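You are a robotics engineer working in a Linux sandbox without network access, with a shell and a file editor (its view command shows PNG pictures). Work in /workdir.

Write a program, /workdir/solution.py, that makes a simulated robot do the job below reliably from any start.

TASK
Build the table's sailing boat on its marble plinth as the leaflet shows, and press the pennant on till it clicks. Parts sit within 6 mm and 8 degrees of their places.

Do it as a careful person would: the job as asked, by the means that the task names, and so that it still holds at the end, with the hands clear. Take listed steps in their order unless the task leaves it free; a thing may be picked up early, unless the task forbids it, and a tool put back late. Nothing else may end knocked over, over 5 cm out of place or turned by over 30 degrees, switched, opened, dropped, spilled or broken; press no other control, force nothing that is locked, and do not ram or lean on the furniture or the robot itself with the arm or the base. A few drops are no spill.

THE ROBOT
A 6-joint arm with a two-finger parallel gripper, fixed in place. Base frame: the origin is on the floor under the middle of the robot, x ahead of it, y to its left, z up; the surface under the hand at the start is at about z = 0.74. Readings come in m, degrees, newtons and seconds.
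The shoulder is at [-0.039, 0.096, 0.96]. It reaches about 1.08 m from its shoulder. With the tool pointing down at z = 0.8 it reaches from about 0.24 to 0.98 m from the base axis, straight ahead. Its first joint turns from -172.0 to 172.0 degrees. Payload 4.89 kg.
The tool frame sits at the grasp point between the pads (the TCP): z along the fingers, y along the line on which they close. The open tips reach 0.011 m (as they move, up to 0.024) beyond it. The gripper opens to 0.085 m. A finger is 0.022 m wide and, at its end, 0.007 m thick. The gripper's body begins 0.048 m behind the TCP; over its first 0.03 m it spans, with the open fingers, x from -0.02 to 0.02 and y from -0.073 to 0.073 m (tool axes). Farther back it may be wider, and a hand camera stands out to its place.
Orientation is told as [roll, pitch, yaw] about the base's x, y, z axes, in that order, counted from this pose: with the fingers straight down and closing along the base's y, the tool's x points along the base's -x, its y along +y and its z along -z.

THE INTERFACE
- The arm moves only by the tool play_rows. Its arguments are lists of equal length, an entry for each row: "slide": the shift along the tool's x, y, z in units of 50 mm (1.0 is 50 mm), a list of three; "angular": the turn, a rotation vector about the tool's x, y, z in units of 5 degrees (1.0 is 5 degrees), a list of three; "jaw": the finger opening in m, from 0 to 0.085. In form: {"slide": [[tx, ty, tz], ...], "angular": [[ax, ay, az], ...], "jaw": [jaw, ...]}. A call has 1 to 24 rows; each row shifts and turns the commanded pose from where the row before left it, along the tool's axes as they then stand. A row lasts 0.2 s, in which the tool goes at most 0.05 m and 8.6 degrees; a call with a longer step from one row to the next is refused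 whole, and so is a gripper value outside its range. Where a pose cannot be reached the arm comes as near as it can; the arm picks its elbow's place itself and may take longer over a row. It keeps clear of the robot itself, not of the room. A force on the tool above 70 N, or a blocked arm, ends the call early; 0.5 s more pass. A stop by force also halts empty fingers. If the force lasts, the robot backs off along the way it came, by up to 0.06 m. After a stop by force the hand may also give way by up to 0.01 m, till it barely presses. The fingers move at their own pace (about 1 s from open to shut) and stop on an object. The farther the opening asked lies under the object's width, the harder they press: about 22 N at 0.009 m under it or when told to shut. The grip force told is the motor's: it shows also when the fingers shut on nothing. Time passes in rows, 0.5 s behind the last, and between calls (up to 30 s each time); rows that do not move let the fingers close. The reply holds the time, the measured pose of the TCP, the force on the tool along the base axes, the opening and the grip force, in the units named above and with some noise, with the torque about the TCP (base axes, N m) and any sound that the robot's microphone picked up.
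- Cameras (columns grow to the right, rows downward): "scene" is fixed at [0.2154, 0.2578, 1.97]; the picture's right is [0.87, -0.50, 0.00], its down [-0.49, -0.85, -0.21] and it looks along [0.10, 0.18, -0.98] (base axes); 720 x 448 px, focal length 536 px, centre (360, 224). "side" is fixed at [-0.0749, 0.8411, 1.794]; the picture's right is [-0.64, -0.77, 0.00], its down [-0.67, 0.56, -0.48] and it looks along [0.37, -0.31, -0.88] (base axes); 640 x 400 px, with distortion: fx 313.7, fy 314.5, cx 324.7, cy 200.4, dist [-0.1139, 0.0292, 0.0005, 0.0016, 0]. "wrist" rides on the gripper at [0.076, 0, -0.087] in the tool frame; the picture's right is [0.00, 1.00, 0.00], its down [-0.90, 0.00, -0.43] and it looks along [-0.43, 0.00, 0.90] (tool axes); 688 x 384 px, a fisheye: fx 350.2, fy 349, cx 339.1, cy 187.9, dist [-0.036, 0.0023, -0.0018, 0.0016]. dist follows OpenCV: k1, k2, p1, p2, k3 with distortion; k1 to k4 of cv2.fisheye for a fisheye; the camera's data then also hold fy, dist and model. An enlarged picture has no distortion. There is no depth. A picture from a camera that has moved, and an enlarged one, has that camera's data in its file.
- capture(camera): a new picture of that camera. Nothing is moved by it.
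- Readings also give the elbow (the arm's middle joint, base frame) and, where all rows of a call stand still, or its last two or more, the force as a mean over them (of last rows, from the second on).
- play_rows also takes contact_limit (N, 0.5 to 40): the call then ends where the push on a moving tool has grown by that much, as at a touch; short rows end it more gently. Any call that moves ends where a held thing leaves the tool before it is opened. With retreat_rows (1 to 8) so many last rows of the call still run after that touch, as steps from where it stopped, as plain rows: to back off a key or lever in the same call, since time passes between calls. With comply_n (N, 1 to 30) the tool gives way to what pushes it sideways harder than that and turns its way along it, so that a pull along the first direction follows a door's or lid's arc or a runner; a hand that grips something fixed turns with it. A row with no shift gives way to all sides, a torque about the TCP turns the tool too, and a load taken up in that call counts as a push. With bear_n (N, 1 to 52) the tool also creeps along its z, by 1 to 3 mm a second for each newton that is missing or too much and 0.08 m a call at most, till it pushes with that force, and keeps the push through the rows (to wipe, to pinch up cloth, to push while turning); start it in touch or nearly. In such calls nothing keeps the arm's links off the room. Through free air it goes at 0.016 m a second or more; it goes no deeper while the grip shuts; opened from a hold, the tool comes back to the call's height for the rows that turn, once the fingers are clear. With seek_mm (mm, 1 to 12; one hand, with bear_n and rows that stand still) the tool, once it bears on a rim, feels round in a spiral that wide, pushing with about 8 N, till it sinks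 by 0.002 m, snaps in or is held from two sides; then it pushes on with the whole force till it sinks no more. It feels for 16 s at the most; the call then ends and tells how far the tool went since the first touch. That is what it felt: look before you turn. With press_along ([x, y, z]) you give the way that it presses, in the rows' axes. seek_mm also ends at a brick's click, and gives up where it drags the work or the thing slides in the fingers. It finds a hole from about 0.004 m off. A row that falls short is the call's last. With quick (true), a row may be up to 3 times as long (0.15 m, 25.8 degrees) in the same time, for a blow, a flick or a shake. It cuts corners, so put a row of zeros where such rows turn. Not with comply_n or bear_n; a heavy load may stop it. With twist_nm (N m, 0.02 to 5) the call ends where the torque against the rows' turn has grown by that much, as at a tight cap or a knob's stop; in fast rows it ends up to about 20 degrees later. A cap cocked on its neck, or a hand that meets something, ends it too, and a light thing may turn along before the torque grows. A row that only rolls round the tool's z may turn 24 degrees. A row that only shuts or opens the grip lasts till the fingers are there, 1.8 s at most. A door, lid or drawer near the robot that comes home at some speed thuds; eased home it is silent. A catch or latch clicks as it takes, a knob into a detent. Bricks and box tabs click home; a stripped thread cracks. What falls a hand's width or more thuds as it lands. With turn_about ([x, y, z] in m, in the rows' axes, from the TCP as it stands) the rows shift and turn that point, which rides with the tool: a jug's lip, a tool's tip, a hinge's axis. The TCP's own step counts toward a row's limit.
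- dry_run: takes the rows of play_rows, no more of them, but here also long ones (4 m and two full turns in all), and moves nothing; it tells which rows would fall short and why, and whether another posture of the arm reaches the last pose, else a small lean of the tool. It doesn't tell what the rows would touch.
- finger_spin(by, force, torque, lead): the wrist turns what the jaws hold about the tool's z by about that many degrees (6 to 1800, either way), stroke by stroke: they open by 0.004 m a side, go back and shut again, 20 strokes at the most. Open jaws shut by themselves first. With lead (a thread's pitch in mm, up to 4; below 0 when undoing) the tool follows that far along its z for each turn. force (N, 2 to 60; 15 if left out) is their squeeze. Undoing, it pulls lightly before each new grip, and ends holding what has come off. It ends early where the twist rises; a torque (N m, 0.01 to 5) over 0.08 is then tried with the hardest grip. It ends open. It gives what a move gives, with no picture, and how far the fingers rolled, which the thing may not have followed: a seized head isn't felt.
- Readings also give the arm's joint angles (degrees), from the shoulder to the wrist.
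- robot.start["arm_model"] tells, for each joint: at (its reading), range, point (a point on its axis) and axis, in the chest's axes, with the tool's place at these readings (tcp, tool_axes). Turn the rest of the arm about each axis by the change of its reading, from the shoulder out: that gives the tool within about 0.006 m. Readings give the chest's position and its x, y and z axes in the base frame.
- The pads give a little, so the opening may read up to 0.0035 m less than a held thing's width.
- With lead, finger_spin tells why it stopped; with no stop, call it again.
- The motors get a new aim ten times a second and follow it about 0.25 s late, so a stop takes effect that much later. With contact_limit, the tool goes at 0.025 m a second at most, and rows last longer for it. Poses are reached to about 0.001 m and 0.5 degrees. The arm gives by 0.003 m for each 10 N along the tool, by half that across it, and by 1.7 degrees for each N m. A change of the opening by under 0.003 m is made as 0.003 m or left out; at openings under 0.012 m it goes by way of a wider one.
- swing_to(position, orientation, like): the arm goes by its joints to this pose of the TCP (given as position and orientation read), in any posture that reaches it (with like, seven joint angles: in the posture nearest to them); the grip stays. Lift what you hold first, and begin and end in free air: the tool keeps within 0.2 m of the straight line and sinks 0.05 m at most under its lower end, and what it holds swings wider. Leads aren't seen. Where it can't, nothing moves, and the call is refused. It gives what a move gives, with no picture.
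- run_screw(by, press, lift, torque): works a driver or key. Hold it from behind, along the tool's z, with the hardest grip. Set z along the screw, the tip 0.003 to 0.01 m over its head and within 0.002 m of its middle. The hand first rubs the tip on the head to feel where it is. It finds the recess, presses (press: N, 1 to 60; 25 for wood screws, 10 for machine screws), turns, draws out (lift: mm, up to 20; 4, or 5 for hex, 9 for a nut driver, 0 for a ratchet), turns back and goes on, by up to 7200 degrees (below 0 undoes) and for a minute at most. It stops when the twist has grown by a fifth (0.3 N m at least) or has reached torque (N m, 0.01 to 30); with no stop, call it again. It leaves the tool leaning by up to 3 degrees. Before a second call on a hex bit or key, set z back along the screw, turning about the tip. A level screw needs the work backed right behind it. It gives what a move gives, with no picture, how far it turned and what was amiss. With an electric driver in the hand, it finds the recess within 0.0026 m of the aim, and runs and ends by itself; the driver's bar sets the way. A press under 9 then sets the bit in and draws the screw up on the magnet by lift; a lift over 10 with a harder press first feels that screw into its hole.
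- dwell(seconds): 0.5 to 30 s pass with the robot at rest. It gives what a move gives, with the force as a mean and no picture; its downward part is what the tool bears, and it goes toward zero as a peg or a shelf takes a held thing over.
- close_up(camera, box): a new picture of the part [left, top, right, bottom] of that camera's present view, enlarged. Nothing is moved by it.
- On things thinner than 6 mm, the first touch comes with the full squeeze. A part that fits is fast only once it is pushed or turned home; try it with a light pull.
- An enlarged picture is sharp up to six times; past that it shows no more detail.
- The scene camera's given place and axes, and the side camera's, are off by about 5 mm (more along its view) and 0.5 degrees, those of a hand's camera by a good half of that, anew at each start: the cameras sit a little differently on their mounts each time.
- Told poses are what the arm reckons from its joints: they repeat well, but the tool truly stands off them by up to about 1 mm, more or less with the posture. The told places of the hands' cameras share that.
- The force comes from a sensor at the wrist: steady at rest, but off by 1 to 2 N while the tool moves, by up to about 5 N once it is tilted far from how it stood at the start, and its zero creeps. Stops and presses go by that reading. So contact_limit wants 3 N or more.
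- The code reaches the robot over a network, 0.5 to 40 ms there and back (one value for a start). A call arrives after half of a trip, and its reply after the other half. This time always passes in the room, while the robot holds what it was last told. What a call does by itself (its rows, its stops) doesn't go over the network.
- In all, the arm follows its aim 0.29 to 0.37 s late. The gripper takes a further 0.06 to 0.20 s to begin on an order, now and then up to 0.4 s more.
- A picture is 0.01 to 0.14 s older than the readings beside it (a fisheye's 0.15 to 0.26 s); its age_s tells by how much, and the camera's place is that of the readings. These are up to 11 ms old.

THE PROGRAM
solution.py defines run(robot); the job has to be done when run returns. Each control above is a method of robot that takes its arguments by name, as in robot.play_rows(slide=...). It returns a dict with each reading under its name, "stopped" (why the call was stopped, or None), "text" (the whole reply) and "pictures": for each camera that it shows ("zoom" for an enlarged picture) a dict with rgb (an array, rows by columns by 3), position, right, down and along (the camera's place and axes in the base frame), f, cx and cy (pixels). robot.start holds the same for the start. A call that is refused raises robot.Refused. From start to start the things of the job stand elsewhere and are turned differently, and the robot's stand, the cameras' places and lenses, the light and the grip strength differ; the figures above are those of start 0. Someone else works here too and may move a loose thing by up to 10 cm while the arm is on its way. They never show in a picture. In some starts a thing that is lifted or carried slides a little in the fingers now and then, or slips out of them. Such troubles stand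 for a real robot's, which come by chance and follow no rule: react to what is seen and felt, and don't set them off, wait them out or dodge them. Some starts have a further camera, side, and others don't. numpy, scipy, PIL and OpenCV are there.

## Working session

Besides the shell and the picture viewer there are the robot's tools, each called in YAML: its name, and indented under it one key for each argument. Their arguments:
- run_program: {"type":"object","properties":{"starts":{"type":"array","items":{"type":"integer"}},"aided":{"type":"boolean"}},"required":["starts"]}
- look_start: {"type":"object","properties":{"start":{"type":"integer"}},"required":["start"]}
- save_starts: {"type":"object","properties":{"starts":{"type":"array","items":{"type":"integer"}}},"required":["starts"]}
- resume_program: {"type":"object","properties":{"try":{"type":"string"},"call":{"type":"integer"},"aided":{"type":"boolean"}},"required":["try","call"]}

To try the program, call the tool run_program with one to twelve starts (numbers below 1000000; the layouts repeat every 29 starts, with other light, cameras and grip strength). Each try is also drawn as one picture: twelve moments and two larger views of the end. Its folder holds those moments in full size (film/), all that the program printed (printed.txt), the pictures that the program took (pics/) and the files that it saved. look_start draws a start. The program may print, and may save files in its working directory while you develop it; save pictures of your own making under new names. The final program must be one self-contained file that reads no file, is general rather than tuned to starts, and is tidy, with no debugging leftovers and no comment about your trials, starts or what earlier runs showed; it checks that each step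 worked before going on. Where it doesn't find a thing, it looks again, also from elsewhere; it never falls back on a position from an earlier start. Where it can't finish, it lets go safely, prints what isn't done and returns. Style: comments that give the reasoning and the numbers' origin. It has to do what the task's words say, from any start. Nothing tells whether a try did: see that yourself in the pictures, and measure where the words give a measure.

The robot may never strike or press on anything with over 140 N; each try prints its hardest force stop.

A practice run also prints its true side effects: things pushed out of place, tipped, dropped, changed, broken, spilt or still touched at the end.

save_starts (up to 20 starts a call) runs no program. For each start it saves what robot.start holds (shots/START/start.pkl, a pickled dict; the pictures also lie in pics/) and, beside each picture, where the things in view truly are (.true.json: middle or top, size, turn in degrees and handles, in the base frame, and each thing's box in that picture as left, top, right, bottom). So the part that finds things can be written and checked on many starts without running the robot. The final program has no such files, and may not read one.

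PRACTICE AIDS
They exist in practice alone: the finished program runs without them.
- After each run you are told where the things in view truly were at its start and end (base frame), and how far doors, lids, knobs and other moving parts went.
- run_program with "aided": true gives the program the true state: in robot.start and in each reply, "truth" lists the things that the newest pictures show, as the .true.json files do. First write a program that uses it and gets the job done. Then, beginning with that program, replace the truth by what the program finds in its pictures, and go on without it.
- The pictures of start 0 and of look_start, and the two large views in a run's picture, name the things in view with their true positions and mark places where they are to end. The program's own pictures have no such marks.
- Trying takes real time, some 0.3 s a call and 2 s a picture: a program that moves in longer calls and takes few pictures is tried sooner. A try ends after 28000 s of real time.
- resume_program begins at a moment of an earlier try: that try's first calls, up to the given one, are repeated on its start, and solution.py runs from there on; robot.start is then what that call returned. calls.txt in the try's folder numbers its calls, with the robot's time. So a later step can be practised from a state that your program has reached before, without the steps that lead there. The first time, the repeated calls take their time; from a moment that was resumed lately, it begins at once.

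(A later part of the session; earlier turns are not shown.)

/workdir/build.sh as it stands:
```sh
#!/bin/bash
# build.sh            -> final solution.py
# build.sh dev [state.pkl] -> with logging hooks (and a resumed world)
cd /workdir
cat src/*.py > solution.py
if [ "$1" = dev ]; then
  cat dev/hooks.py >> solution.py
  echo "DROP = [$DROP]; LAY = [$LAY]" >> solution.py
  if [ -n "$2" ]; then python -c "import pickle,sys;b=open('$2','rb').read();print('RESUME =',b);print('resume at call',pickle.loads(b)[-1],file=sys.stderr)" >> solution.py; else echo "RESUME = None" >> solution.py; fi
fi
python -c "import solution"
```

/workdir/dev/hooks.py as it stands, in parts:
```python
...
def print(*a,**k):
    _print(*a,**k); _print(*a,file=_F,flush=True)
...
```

```bash
cd /workdir; ./build.sh; md5sum solution.py dev/solution_final_b.py runs/058_start176/solution.py; awk 'length>100' solution.py; grep -n -i -E "truth|pickle|open\(|start [0-9]|trial run|earlier run|debug|TODO" solution.py; sed -n 1,28p solution.py; for b in 056 057 058; do grep -c "slipped out" runs/${b}_*/printed.txt | grep -v ":0"; done; grep -h -E "grip failed|slipped off" runs/05[678]_*/printed.txt
```

```text
6d99f4d06f6af10cbf5e4a2d8b325f3f  solution.py
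6d99f4d06f6af10cbf5e4a2d8b325f3f  dev/solution_final_b.py
6d99f4d06f6af10cbf5e4a2d8b325f3f  runs/058_start176/solution.py
"""Builds the sailing boat on its plinth in the leaflet's order, and presses the pennant home.

Each thing on the table has a small painted model. The scene camera tells roughly where the things
lie. The hand's camera, calibrated on the plinth, then fits the models' outlines to about half a
millimetre, which the tenons need: they have 0.3 mm of play on each side and a 0.9 mm chamfer.

Every step of the leaflet goes the same way:
  1. Choose a hold that has room both where the part lies and where it has to go. If there is
     none, the part is set down on the way and taken anew, or first pushed out of its corner.
  2. Look at the part once more, grip it and weigh it.
  3. Look at the held part and its hole or peg in one picture, and lower it by feel.
  4. Let go, and measure how it sits. A part that has slipped or been moved is looked for again.
"""

import copy
from collections import namedtuple
from functools import cached_property, lru_cache
from heapq import heappop, heappush
from itertools import chain, islice, product
from operator import itemgetter

import cv2
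import numpy as np
from scipy.ndimage import gaussian_filter1d
from scipy.spatial import ConvexHull, cKDTree
from scipy.spatial.transform import Rotation

# --------------------------------------------------------------------------- geometry
runs/056_start149/printed.txt:2
runs/056_start50/printed.txt:1
runs/056_start54/printed.txt:3
runs/056_start55/printed.txt:2
runs/056_start57/printed.txt:1
runs/057_start150/printed.txt:1
runs/057_start156/printed.txt:1
runs/058_start123457/printed.txt:3
runs/058_start163/printed.txt:1
runs/058_start164/printed.txt:1
runs/058_start500011/printed.txt:2
Trying again, as the grip failed at the rudder.
Trying again, as the grip failed at the lifebuoy.
Trying again, as the fingers slipped off at the main sail.
```

```bash
cd /workdir && md5sum solution.py dev/solution_final_b.py && wc -l solution.py && python3 -c "import ast;ast.parse(open('solution.py').read());print('ok')" && grep -n "open(\|pickle\|truth\|imwrite\|\.save(" solution.py | head
```

```text
6d99f4d06f6af10cbf5e4a2d8b325f3f  solution.py
6d99f4d06f6af10cbf5e4a2d8b325f3f  dev/solution_final_b.py
2733 solution.py
ok
```

run_program:
  starts: [1165,1166,1167,1168,1169,1170]
  aided: false

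```text
start 1165: the program ran to its end; ended at 998 s after 636 calls; force stops 0; side effects: none; picture: runs/060_start1165/film.png
truly, at the start (base frame, m): boat hull middle [0.495, 0.59, 0.771], turned 125.0 degrees; blue cabin middle [0.576, 0.096, 0.75], turned 139.0 degrees; red lifebuoy middle [0.331, 0.332, 0.745], turned 89.0 degrees; steering wheel middle [0.195, 0.552, 0.748], turned -60.0 degrees; boat rudder middle [0.831, 0.253, 0.746], turned 42.0 degrees; blue mizzen sail middle [0.251, 0.584, 0.816], turned -46.0 degrees; orange jib sail middle [0.656, 0.322, 0.83], turned -12.0 degrees; white main sail middle [0.288, 0.647, 0.846], turned -46.0 degrees; red pennant middle [0.675, 0.247, 0.781], turned -12.0 degrees; sail block middle [0.256, 0.629, 0.755], turned -46.0 degrees; marble plinth middle [0.428, 0.428, 0.763], turned -45.0 degrees
truly, at the end (base frame, m): boat hull middle [0.435, 0.421, 0.801], turned -45.0 degrees; blue cabin middle [0.43, 0.426, 0.826], turned -45.0 degrees; red lifebuoy middle [0.484, 0.371, 0.822], turned 135.0 degrees; steering wheel middle [0.385, 0.471, 0.825], turned -45.0 degrees; boat rudder middle [0.319, 0.537, 0.81], turned -45.0 degrees; blue mizzen sail middle [0.342, 0.514, 0.861], turned -45.0 degrees; orange jib sail middle [0.492, 0.364, 0.876], turned -45.0 degrees; white main sail middle [0.41, 0.445, 0.892], turned -45.0 degrees; red pennant middle [0.428, 0.426, 0.991], turned -45.0 degrees
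Trying again, as the cabin has slipped out of the fingers.
Trying again, as the wheel has slipped out of the fingers.
Trying again, as the rudder has slipped out of the fingers.
The boat is built, and its pennant has clicked.

start 1166: the program ran to its end; ended at 806 s after 518 calls; force stops 0; side effects: none; picture: runs/060_start1166/film.png
truly, at the start (base frame, m): boat hull middle [0.805, -0.164, 0.771], turned 91.0 degrees; blue cabin middle [0.489, -0.467, 0.75], turned -62.0 degrees; red lifebuoy middle [0.73, 0.065, 0.745], turned 98.0 degrees; steering wheel middle [0.714, -0.207, 0.748], turned -179.0 degrees; boat rudder middle [0.743, -0.477, 0.746], turned 20.0 degrees; blue mizzen sail middle [0.556, -0.032, 0.816], turned -76.0 degrees; orange jib sail middle [0.64, -0.625, 0.83], turned -92.0 degrees; white main sail middle [0.619, 0.004, 0.846], turned -76.0 degrees; red pennant middle [0.569, -0.656, 0.781], turned -92.0 degrees; fittings block middle [0.606, -0.615, 0.76], turned -92.0 degrees
truly, at the end (base frame, m): boat hull middle [0.605, -0.309, 0.801], turned -90.0 degrees; blue cabin middle [0.606, -0.302, 0.826], turned -90.0 degrees; red lifebuoy middle [0.604, -0.379, 0.822], turned 1.0 degrees; steering wheel middle [0.605, -0.239, 0.825], turned -90.0 degrees; boat rudder middle [0.605, -0.145, 0.81], turned -90.0 degrees; blue mizzen sail middle [0.605, -0.178, 0.861], turned -90.0 degrees; orange jib sail middle [0.605, -0.39, 0.876], turned -90.0 degrees; white main sail middle [0.606, -0.275, 0.892], turned -90.0 degrees; red pennant middle [0.606, -0.301, 0.991], turned -90.0 degrees
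Trying again, as the jib needs another hold.
The boat is built, and its pennant has clicked.

start 1167: the program ran to its end; ended at 837 s after 531 calls; force stops 0; side effects: none; picture: runs/060_start1167/film.png
truly, at the start (base frame, m): boat hull middle [0.519, 0.674, 0.771], turned -23.0 degrees; blue cabin middle [0.503, 0.257, 0.75], turned 99.0 degrees; red lifebuoy middle [0.396, 0.844, 0.745], turned 16.0 degrees; steering wheel middle [0.291, 0.537, 0.748], turned -138.0 degrees; boat rudder middle [0.684, 0.435, 0.746], turned -147.0 degrees; blue mizzen sail middle [0.24, 0.659, 0.816], turned -44.0 degrees; orange jib sail middle [0.674, 0.319, 0.83], turned -43.0 degrees; white main sail middle [0.273, 0.724, 0.846], turned -44.0 degrees; red pennant middle [0.651, 0.245, 0.781], turned -43.0 degrees; marble plinth middle [0.463, 0.463, 0.763], turned -45.0 degrees; sail block middle [0.243, 0.705, 0.755], turned -44.0 degrees; fittings block middle [0.644, 0.3, 0.76], turned -43.0 degrees
truly, at the end (base frame, m): boat hull middle [0.47, 0.456, 0.801], turned -45.0 degrees; blue cabin middle [0.466, 0.461, 0.826], turned -45.0 degrees; red lifebuoy middle [0.519, 0.407, 0.822], turned -45.0 degrees; steering wheel middle [0.42, 0.506, 0.825], turned -45.0 degrees; boat rudder middle [0.353, 0.571, 0.81], turned -45.0 degrees; blue mizzen sail middle [0.377, 0.548, 0.861], turned -45.0 degrees; orange jib sail middle [0.527, 0.399, 0.876], turned -45.0 degrees; white main sail middle [0.446, 0.481, 0.892], turned -45.0 degrees; red pennant middle [0.465, 0.463, 0.991], turned -45.0 degrees
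Trying again, as the cabin has slipped out of the fingers.
The boat is built, and its pennant has clicked.

start 1168: the program ran to its end; ended at 943 s after 600 calls; force stops 0; side effects: none; picture: runs/060_start1168/film.png
truly, at the start (base frame, m): boat hull middle [0.458, 0.696, 0.771], turned -34.0 degrees; blue cabin middle [0.605, 0.484, 0.75], turned 27.0 degrees; red lifebuoy middle [0.293, 0.699, 0.745], turned -166.0 degrees; steering wheel middle [-0.053, 0.832, 0.748], turned 115.0 degrees; boat rudder middle [0.219, 0.467, 0.746], turned 4.0 degrees; blue mizzen sail middle [0.093, 0.641, 0.816], turned -14.0 degrees; orange jib sail middle [0.607, 0.286, 0.83], turned -59.0 degrees; white main sail middle [0.09, 0.714, 0.846], turned -14.0 degrees; red pennant middle [0.565, 0.22, 0.781], turned -59.0 degrees; marble plinth middle [0.357, 0.499, 0.763], turned -45.0 degrees; fittings block middle [0.573, 0.275, 0.76], turned -59.0 degrees; sail block middle [0.072, 0.682, 0.755], turned -14.0 degrees
truly, at the end (base frame, m): boat hull middle [0.364, 0.491, 0.801], turned -45.0 degrees; blue cabin middle [0.359, 0.497, 0.826], turned -45.0 degrees; red lifebuoy middle [0.412, 0.442, 0.822], turned 45.0 degrees; steering wheel middle [0.314, 0.542, 0.825], turned -45.0 degrees; boat rudder middle [0.248, 0.608, 0.81], turned -45.0 degrees; blue mizzen sail middle [0.271, 0.585, 0.861], turned -45.0 degrees; orange jib sail middle [0.42, 0.434, 0.876], turned -45.0 degrees; white main sail middle [0.339, 0.516, 0.892], turned -45.0 degrees; red pennant middle [0.358, 0.498, 0.991], turned -45.0 degrees
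Trying again, as the hull has slipped out of the fingers.
The boat is built, and its pennant has clicked.

start 1169: the program ran to its end; ended at 777 s after 484 calls; force stops 0; side effects: none; picture: runs/060_start1169/film.png
truly, at the start (base frame, m): boat hull middle [0.727, 0.389, 0.771], turned -59.0 degrees; blue cabin middle [0.706, 0.069, 0.75], turned -39.0 degrees; red lifebuoy middle [0.263, 0.449, 0.745], turned 162.0 degrees; steering wheel middle [0.294, 0.788, 0.748], turned -53.0 degrees; boat rudder middle [0.507, 0.489, 0.746], turned -145.0 degrees; blue mizzen sail middle [0.197, 0.623, 0.816], turned -56.0 degrees; orange jib sail middle [0.541, 0.216, 0.83], turned -15.0 degrees; white main sail middle [0.243, 0.679, 0.846], turned -56.0 degrees; red pennant middle [0.557, 0.139, 0.781], turned -15.0 degrees; fittings block middle [0.524, 0.184, 0.76], turned -15.0 degrees; marble plinth middle [0.428, 0.428, 0.763], turned -45.0 degrees
truly, at the end (base frame, m): boat hull middle [0.435, 0.421, 0.801], turned -45.0 degrees; blue cabin middle [0.43, 0.426, 0.826], turned -45.0 degrees; red lifebuoy middle [0.484, 0.373, 0.822], turned -135.0 degrees; steering wheel middle [0.385, 0.471, 0.825], turned -45.0 degrees; boat rudder middle [0.318, 0.536, 0.81], turned -45.0 degrees; blue mizzen sail middle [0.341, 0.513, 0.861], turned -45.0 degrees; orange jib sail middle [0.492, 0.364, 0.876], turned -45.0 degrees; white main sail middle [0.41, 0.445, 0.892], turned -45.0 degrees; red pennant middle [0.428, 0.426, 0.991], turned -45.0 degrees
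The boat is built, and its pennant has clicked.

start 1170: the program ran to its end; ended at 772 s after 498 calls; force stops 0; side effects: none; picture: runs/060_start1170/film.png
truly, at the start (base frame, m): boat hull middle [0.524, 0.6, 0.771], turned -34.0 degrees; blue cabin middle [0.718, 0.371, 0.75], turned -40.0 degrees; red lifebuoy middle [0.182, 0.46, 0.745], turned 142.0 degrees; steering wheel middle [0.365, 0.774, 0.748], turned 179.0 degrees; boat rudder middle [0.368, 0.334, 0.746], turned -159.0 degrees; blue mizzen sail middle [0.243, 0.632, 0.816], turned -45.0 degrees; orange jib sail middle [0.589, 0.185, 0.83], turned -81.0 degrees; white main sail middle [0.278, 0.695, 0.846], turned -45.0 degrees; red pennant middle [0.525, 0.14, 0.781], turned -81.0 degrees; fittings block middle [0.553, 0.188, 0.76], turned -81.0 degrees; marble plinth middle [0.463, 0.463, 0.763], turned -45.0 degrees
truly, at the end (base frame, m): boat hull middle [0.47, 0.456, 0.801], turned -45.0 degrees; blue cabin middle [0.465, 0.46, 0.826], turned -45.0 degrees; red lifebuoy middle [0.52, 0.406, 0.822], turned -46.0 degrees; steering wheel middle [0.421, 0.506, 0.825], turned -45.0 degrees; boat rudder middle [0.355, 0.572, 0.81], turned -45.0 degrees; blue mizzen sail middle [0.378, 0.549, 0.861], turned -45.0 degrees; orange jib sail middle [0.526, 0.398, 0.876], turned -45.0 degrees; white main sail middle [0.446, 0.481, 0.892], turned -45.0 degrees; red pennant middle [0.465, 0.462, 0.991], turned -45.0 degrees; fittings block middle [0.553, 0.188, 0.76], turned -81.0 degrees
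The boat is built, and its pennant has clicked.
```

View /workdir/runs/060_start1165/film.png

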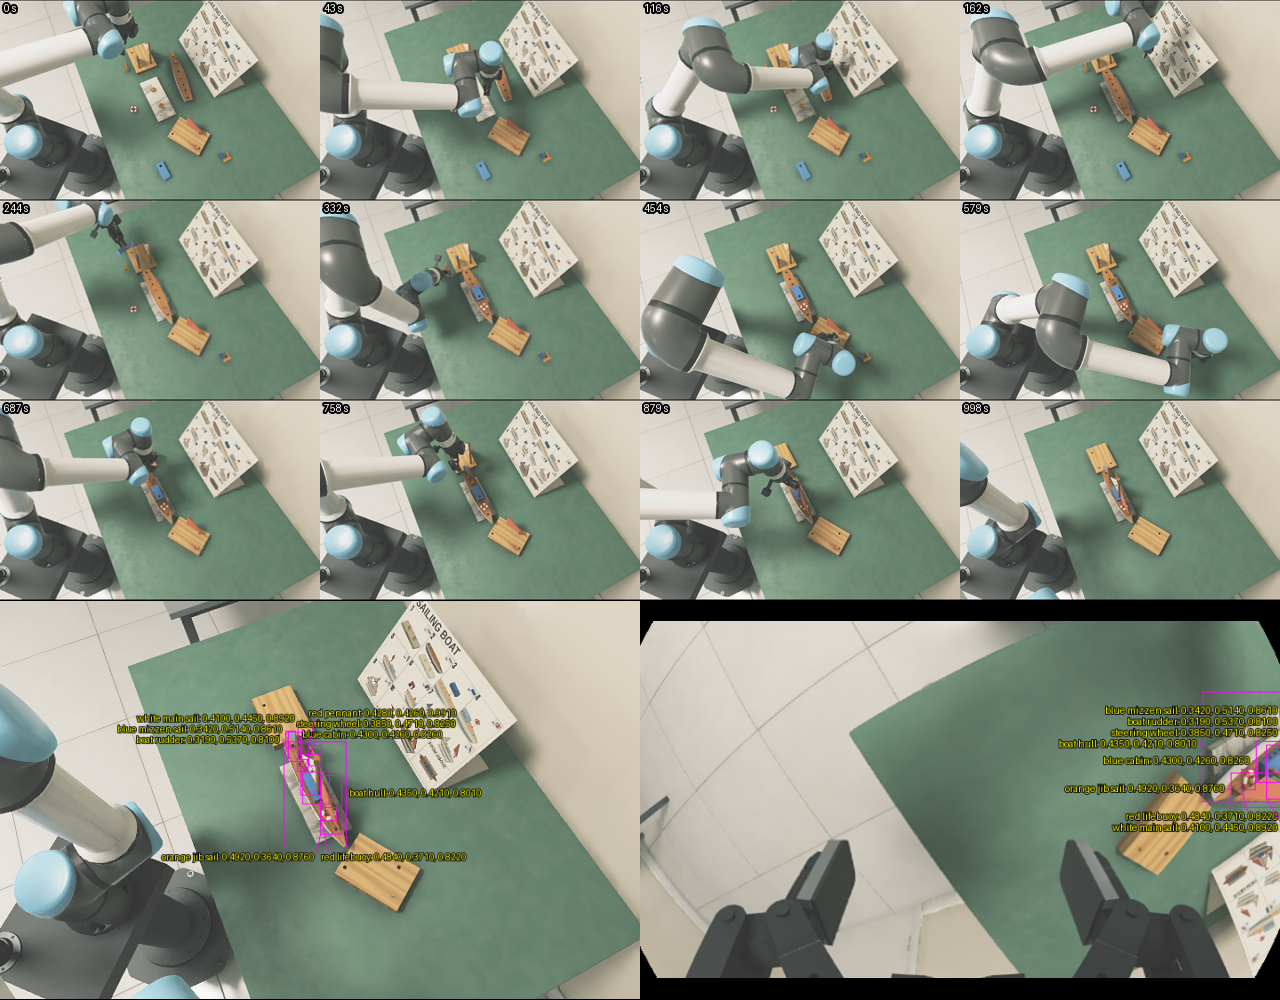

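View /workdir/runs/060_start1168/film.png

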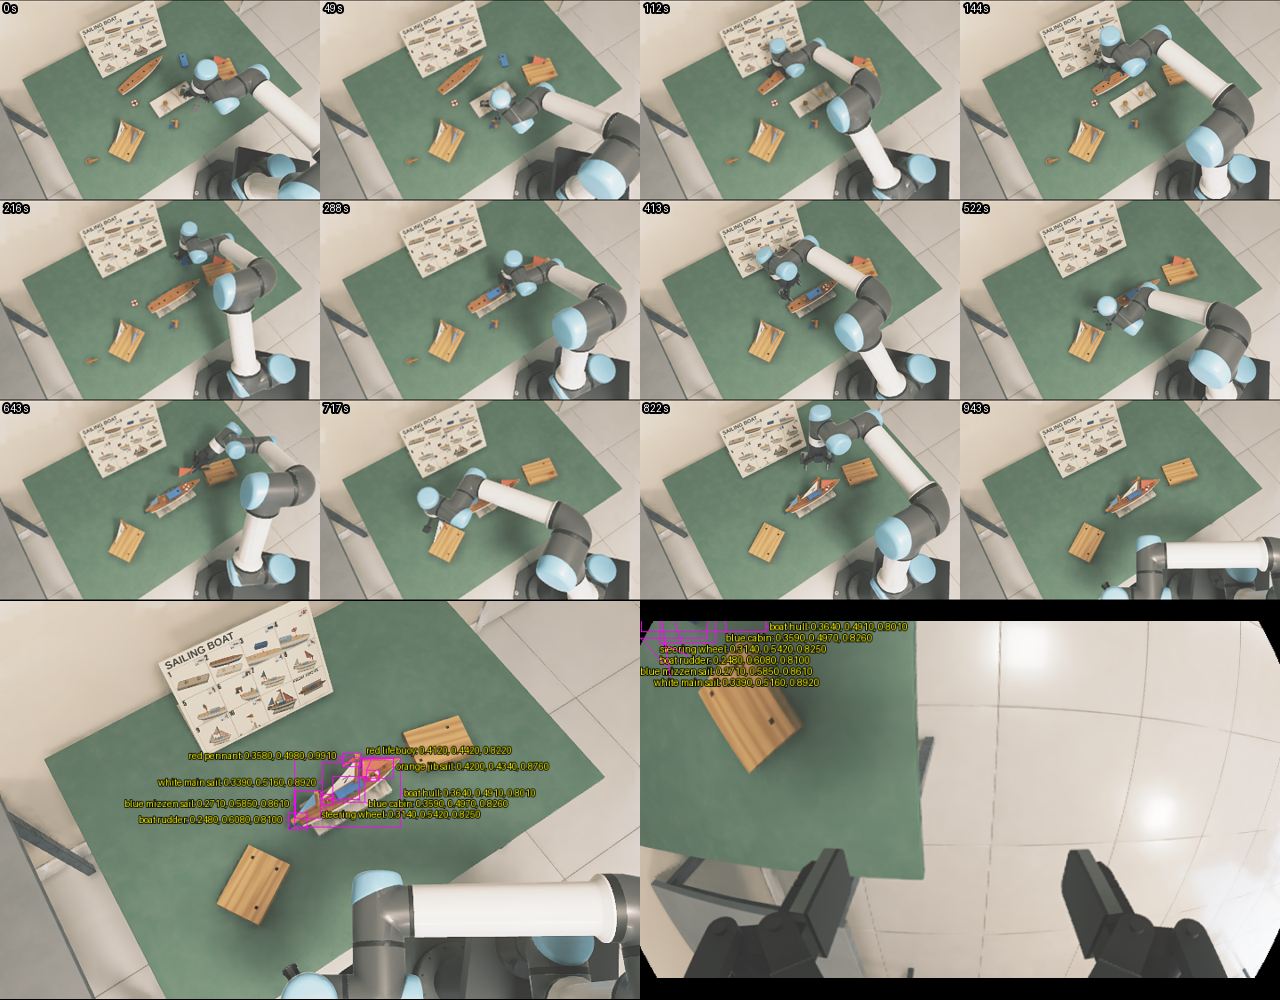

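```bash
cd /workdir && md5sum solution.py && for d in runs/060_start*; do echo "== $d"; cat $d/printed.txt; grep -i -c "click" $d/calls.txt; done; echo; echo "all tries of the final file:"; for d in runs/056_* runs/057_* runs/058_* runs/060_*; do n=$(grep -c "slipped" $d/printed.txt); b=$(grep -c "boat is built" $d/printed.txt); echo "$d slips=$n built=$b"; done | awk '{split($2,a,"=");split($3,b,"="); t++; s+=a[2]; if(a[2]>0)k++; ok+=b[2]} END{print "tries",t,"built",ok,"tries with slips",k,"slips",s}'; cat runs/056_*/printed.txt runs/057_*/printed.txt runs/058_*/printed.txt runs/060_*/printed.txt | sort | uniq -c | sort -rn
```

```text
6d99f4d06f6af10cbf5e4a2d8b325f3f  solution.py
== runs/060_start1165
Trying again, as the cabin has slipped out of the fingers.
Trying again, as the wheel has slipped out of the fingers.
Trying again, as the rudder has slipped out of the fingers.
The boat is built, and its pennant has clicked.
0
== runs/060_start1166
Trying again, as the jib needs another hold.
The boat is built, and its pennant has clicked.
0
== runs/060_start1167
Trying again, as the cabin has slipped out of the fingers.
The boat is built, and its pennant has clicked.
0
== runs/060_start1168
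Trying again, as the hull has slipped out of the fingers.
The boat is built, and its pennant has clicked.
0
== runs/060_start1169
The boat is built, and its pennant has clicked.
0
== runs/060_start1170
The boat is built, and its pennant has clicked.
0

all tries of the final file:
tries 42 built 42 tries with slips 15 slips 24
     42 The boat is built, and its pennant has clicked.
      7 Trying again, as the rudder has slipped out of the fingers.
      7 Trying again, as the cabin has slipped out of the fingers.
      5 Trying again, as the hull has slipped out of the fingers.
      3 Trying again, as the wheel has slipped out of the fingers.
      3 Trying again, as the jib needs another hold.
      2 Trying again, as the wheel needs another hold.
      2 Trying again, as the rudder was not as it had been seen.
      2 Trying again, as the cabin was not as it had been seen.
      2 Trying again, as a pose is out of reach.
      1 Trying again, as the rudder needs another hold.
      1 Trying again, as the lifebuoy was not as it had been seen.
      1 Trying again, as the lifebuoy has slipped out of the fingers.
      1 Trying again, as the hull was not as it had been seen.
      1 Trying again, as the grip failed at the rudder.
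      1 Trying again, as the grip failed at the lifebuoy.
      1 Trying again, as the fingers slipped off at the main sail.
      1 Trying again, as no hold suited the rudder as it lay.
```

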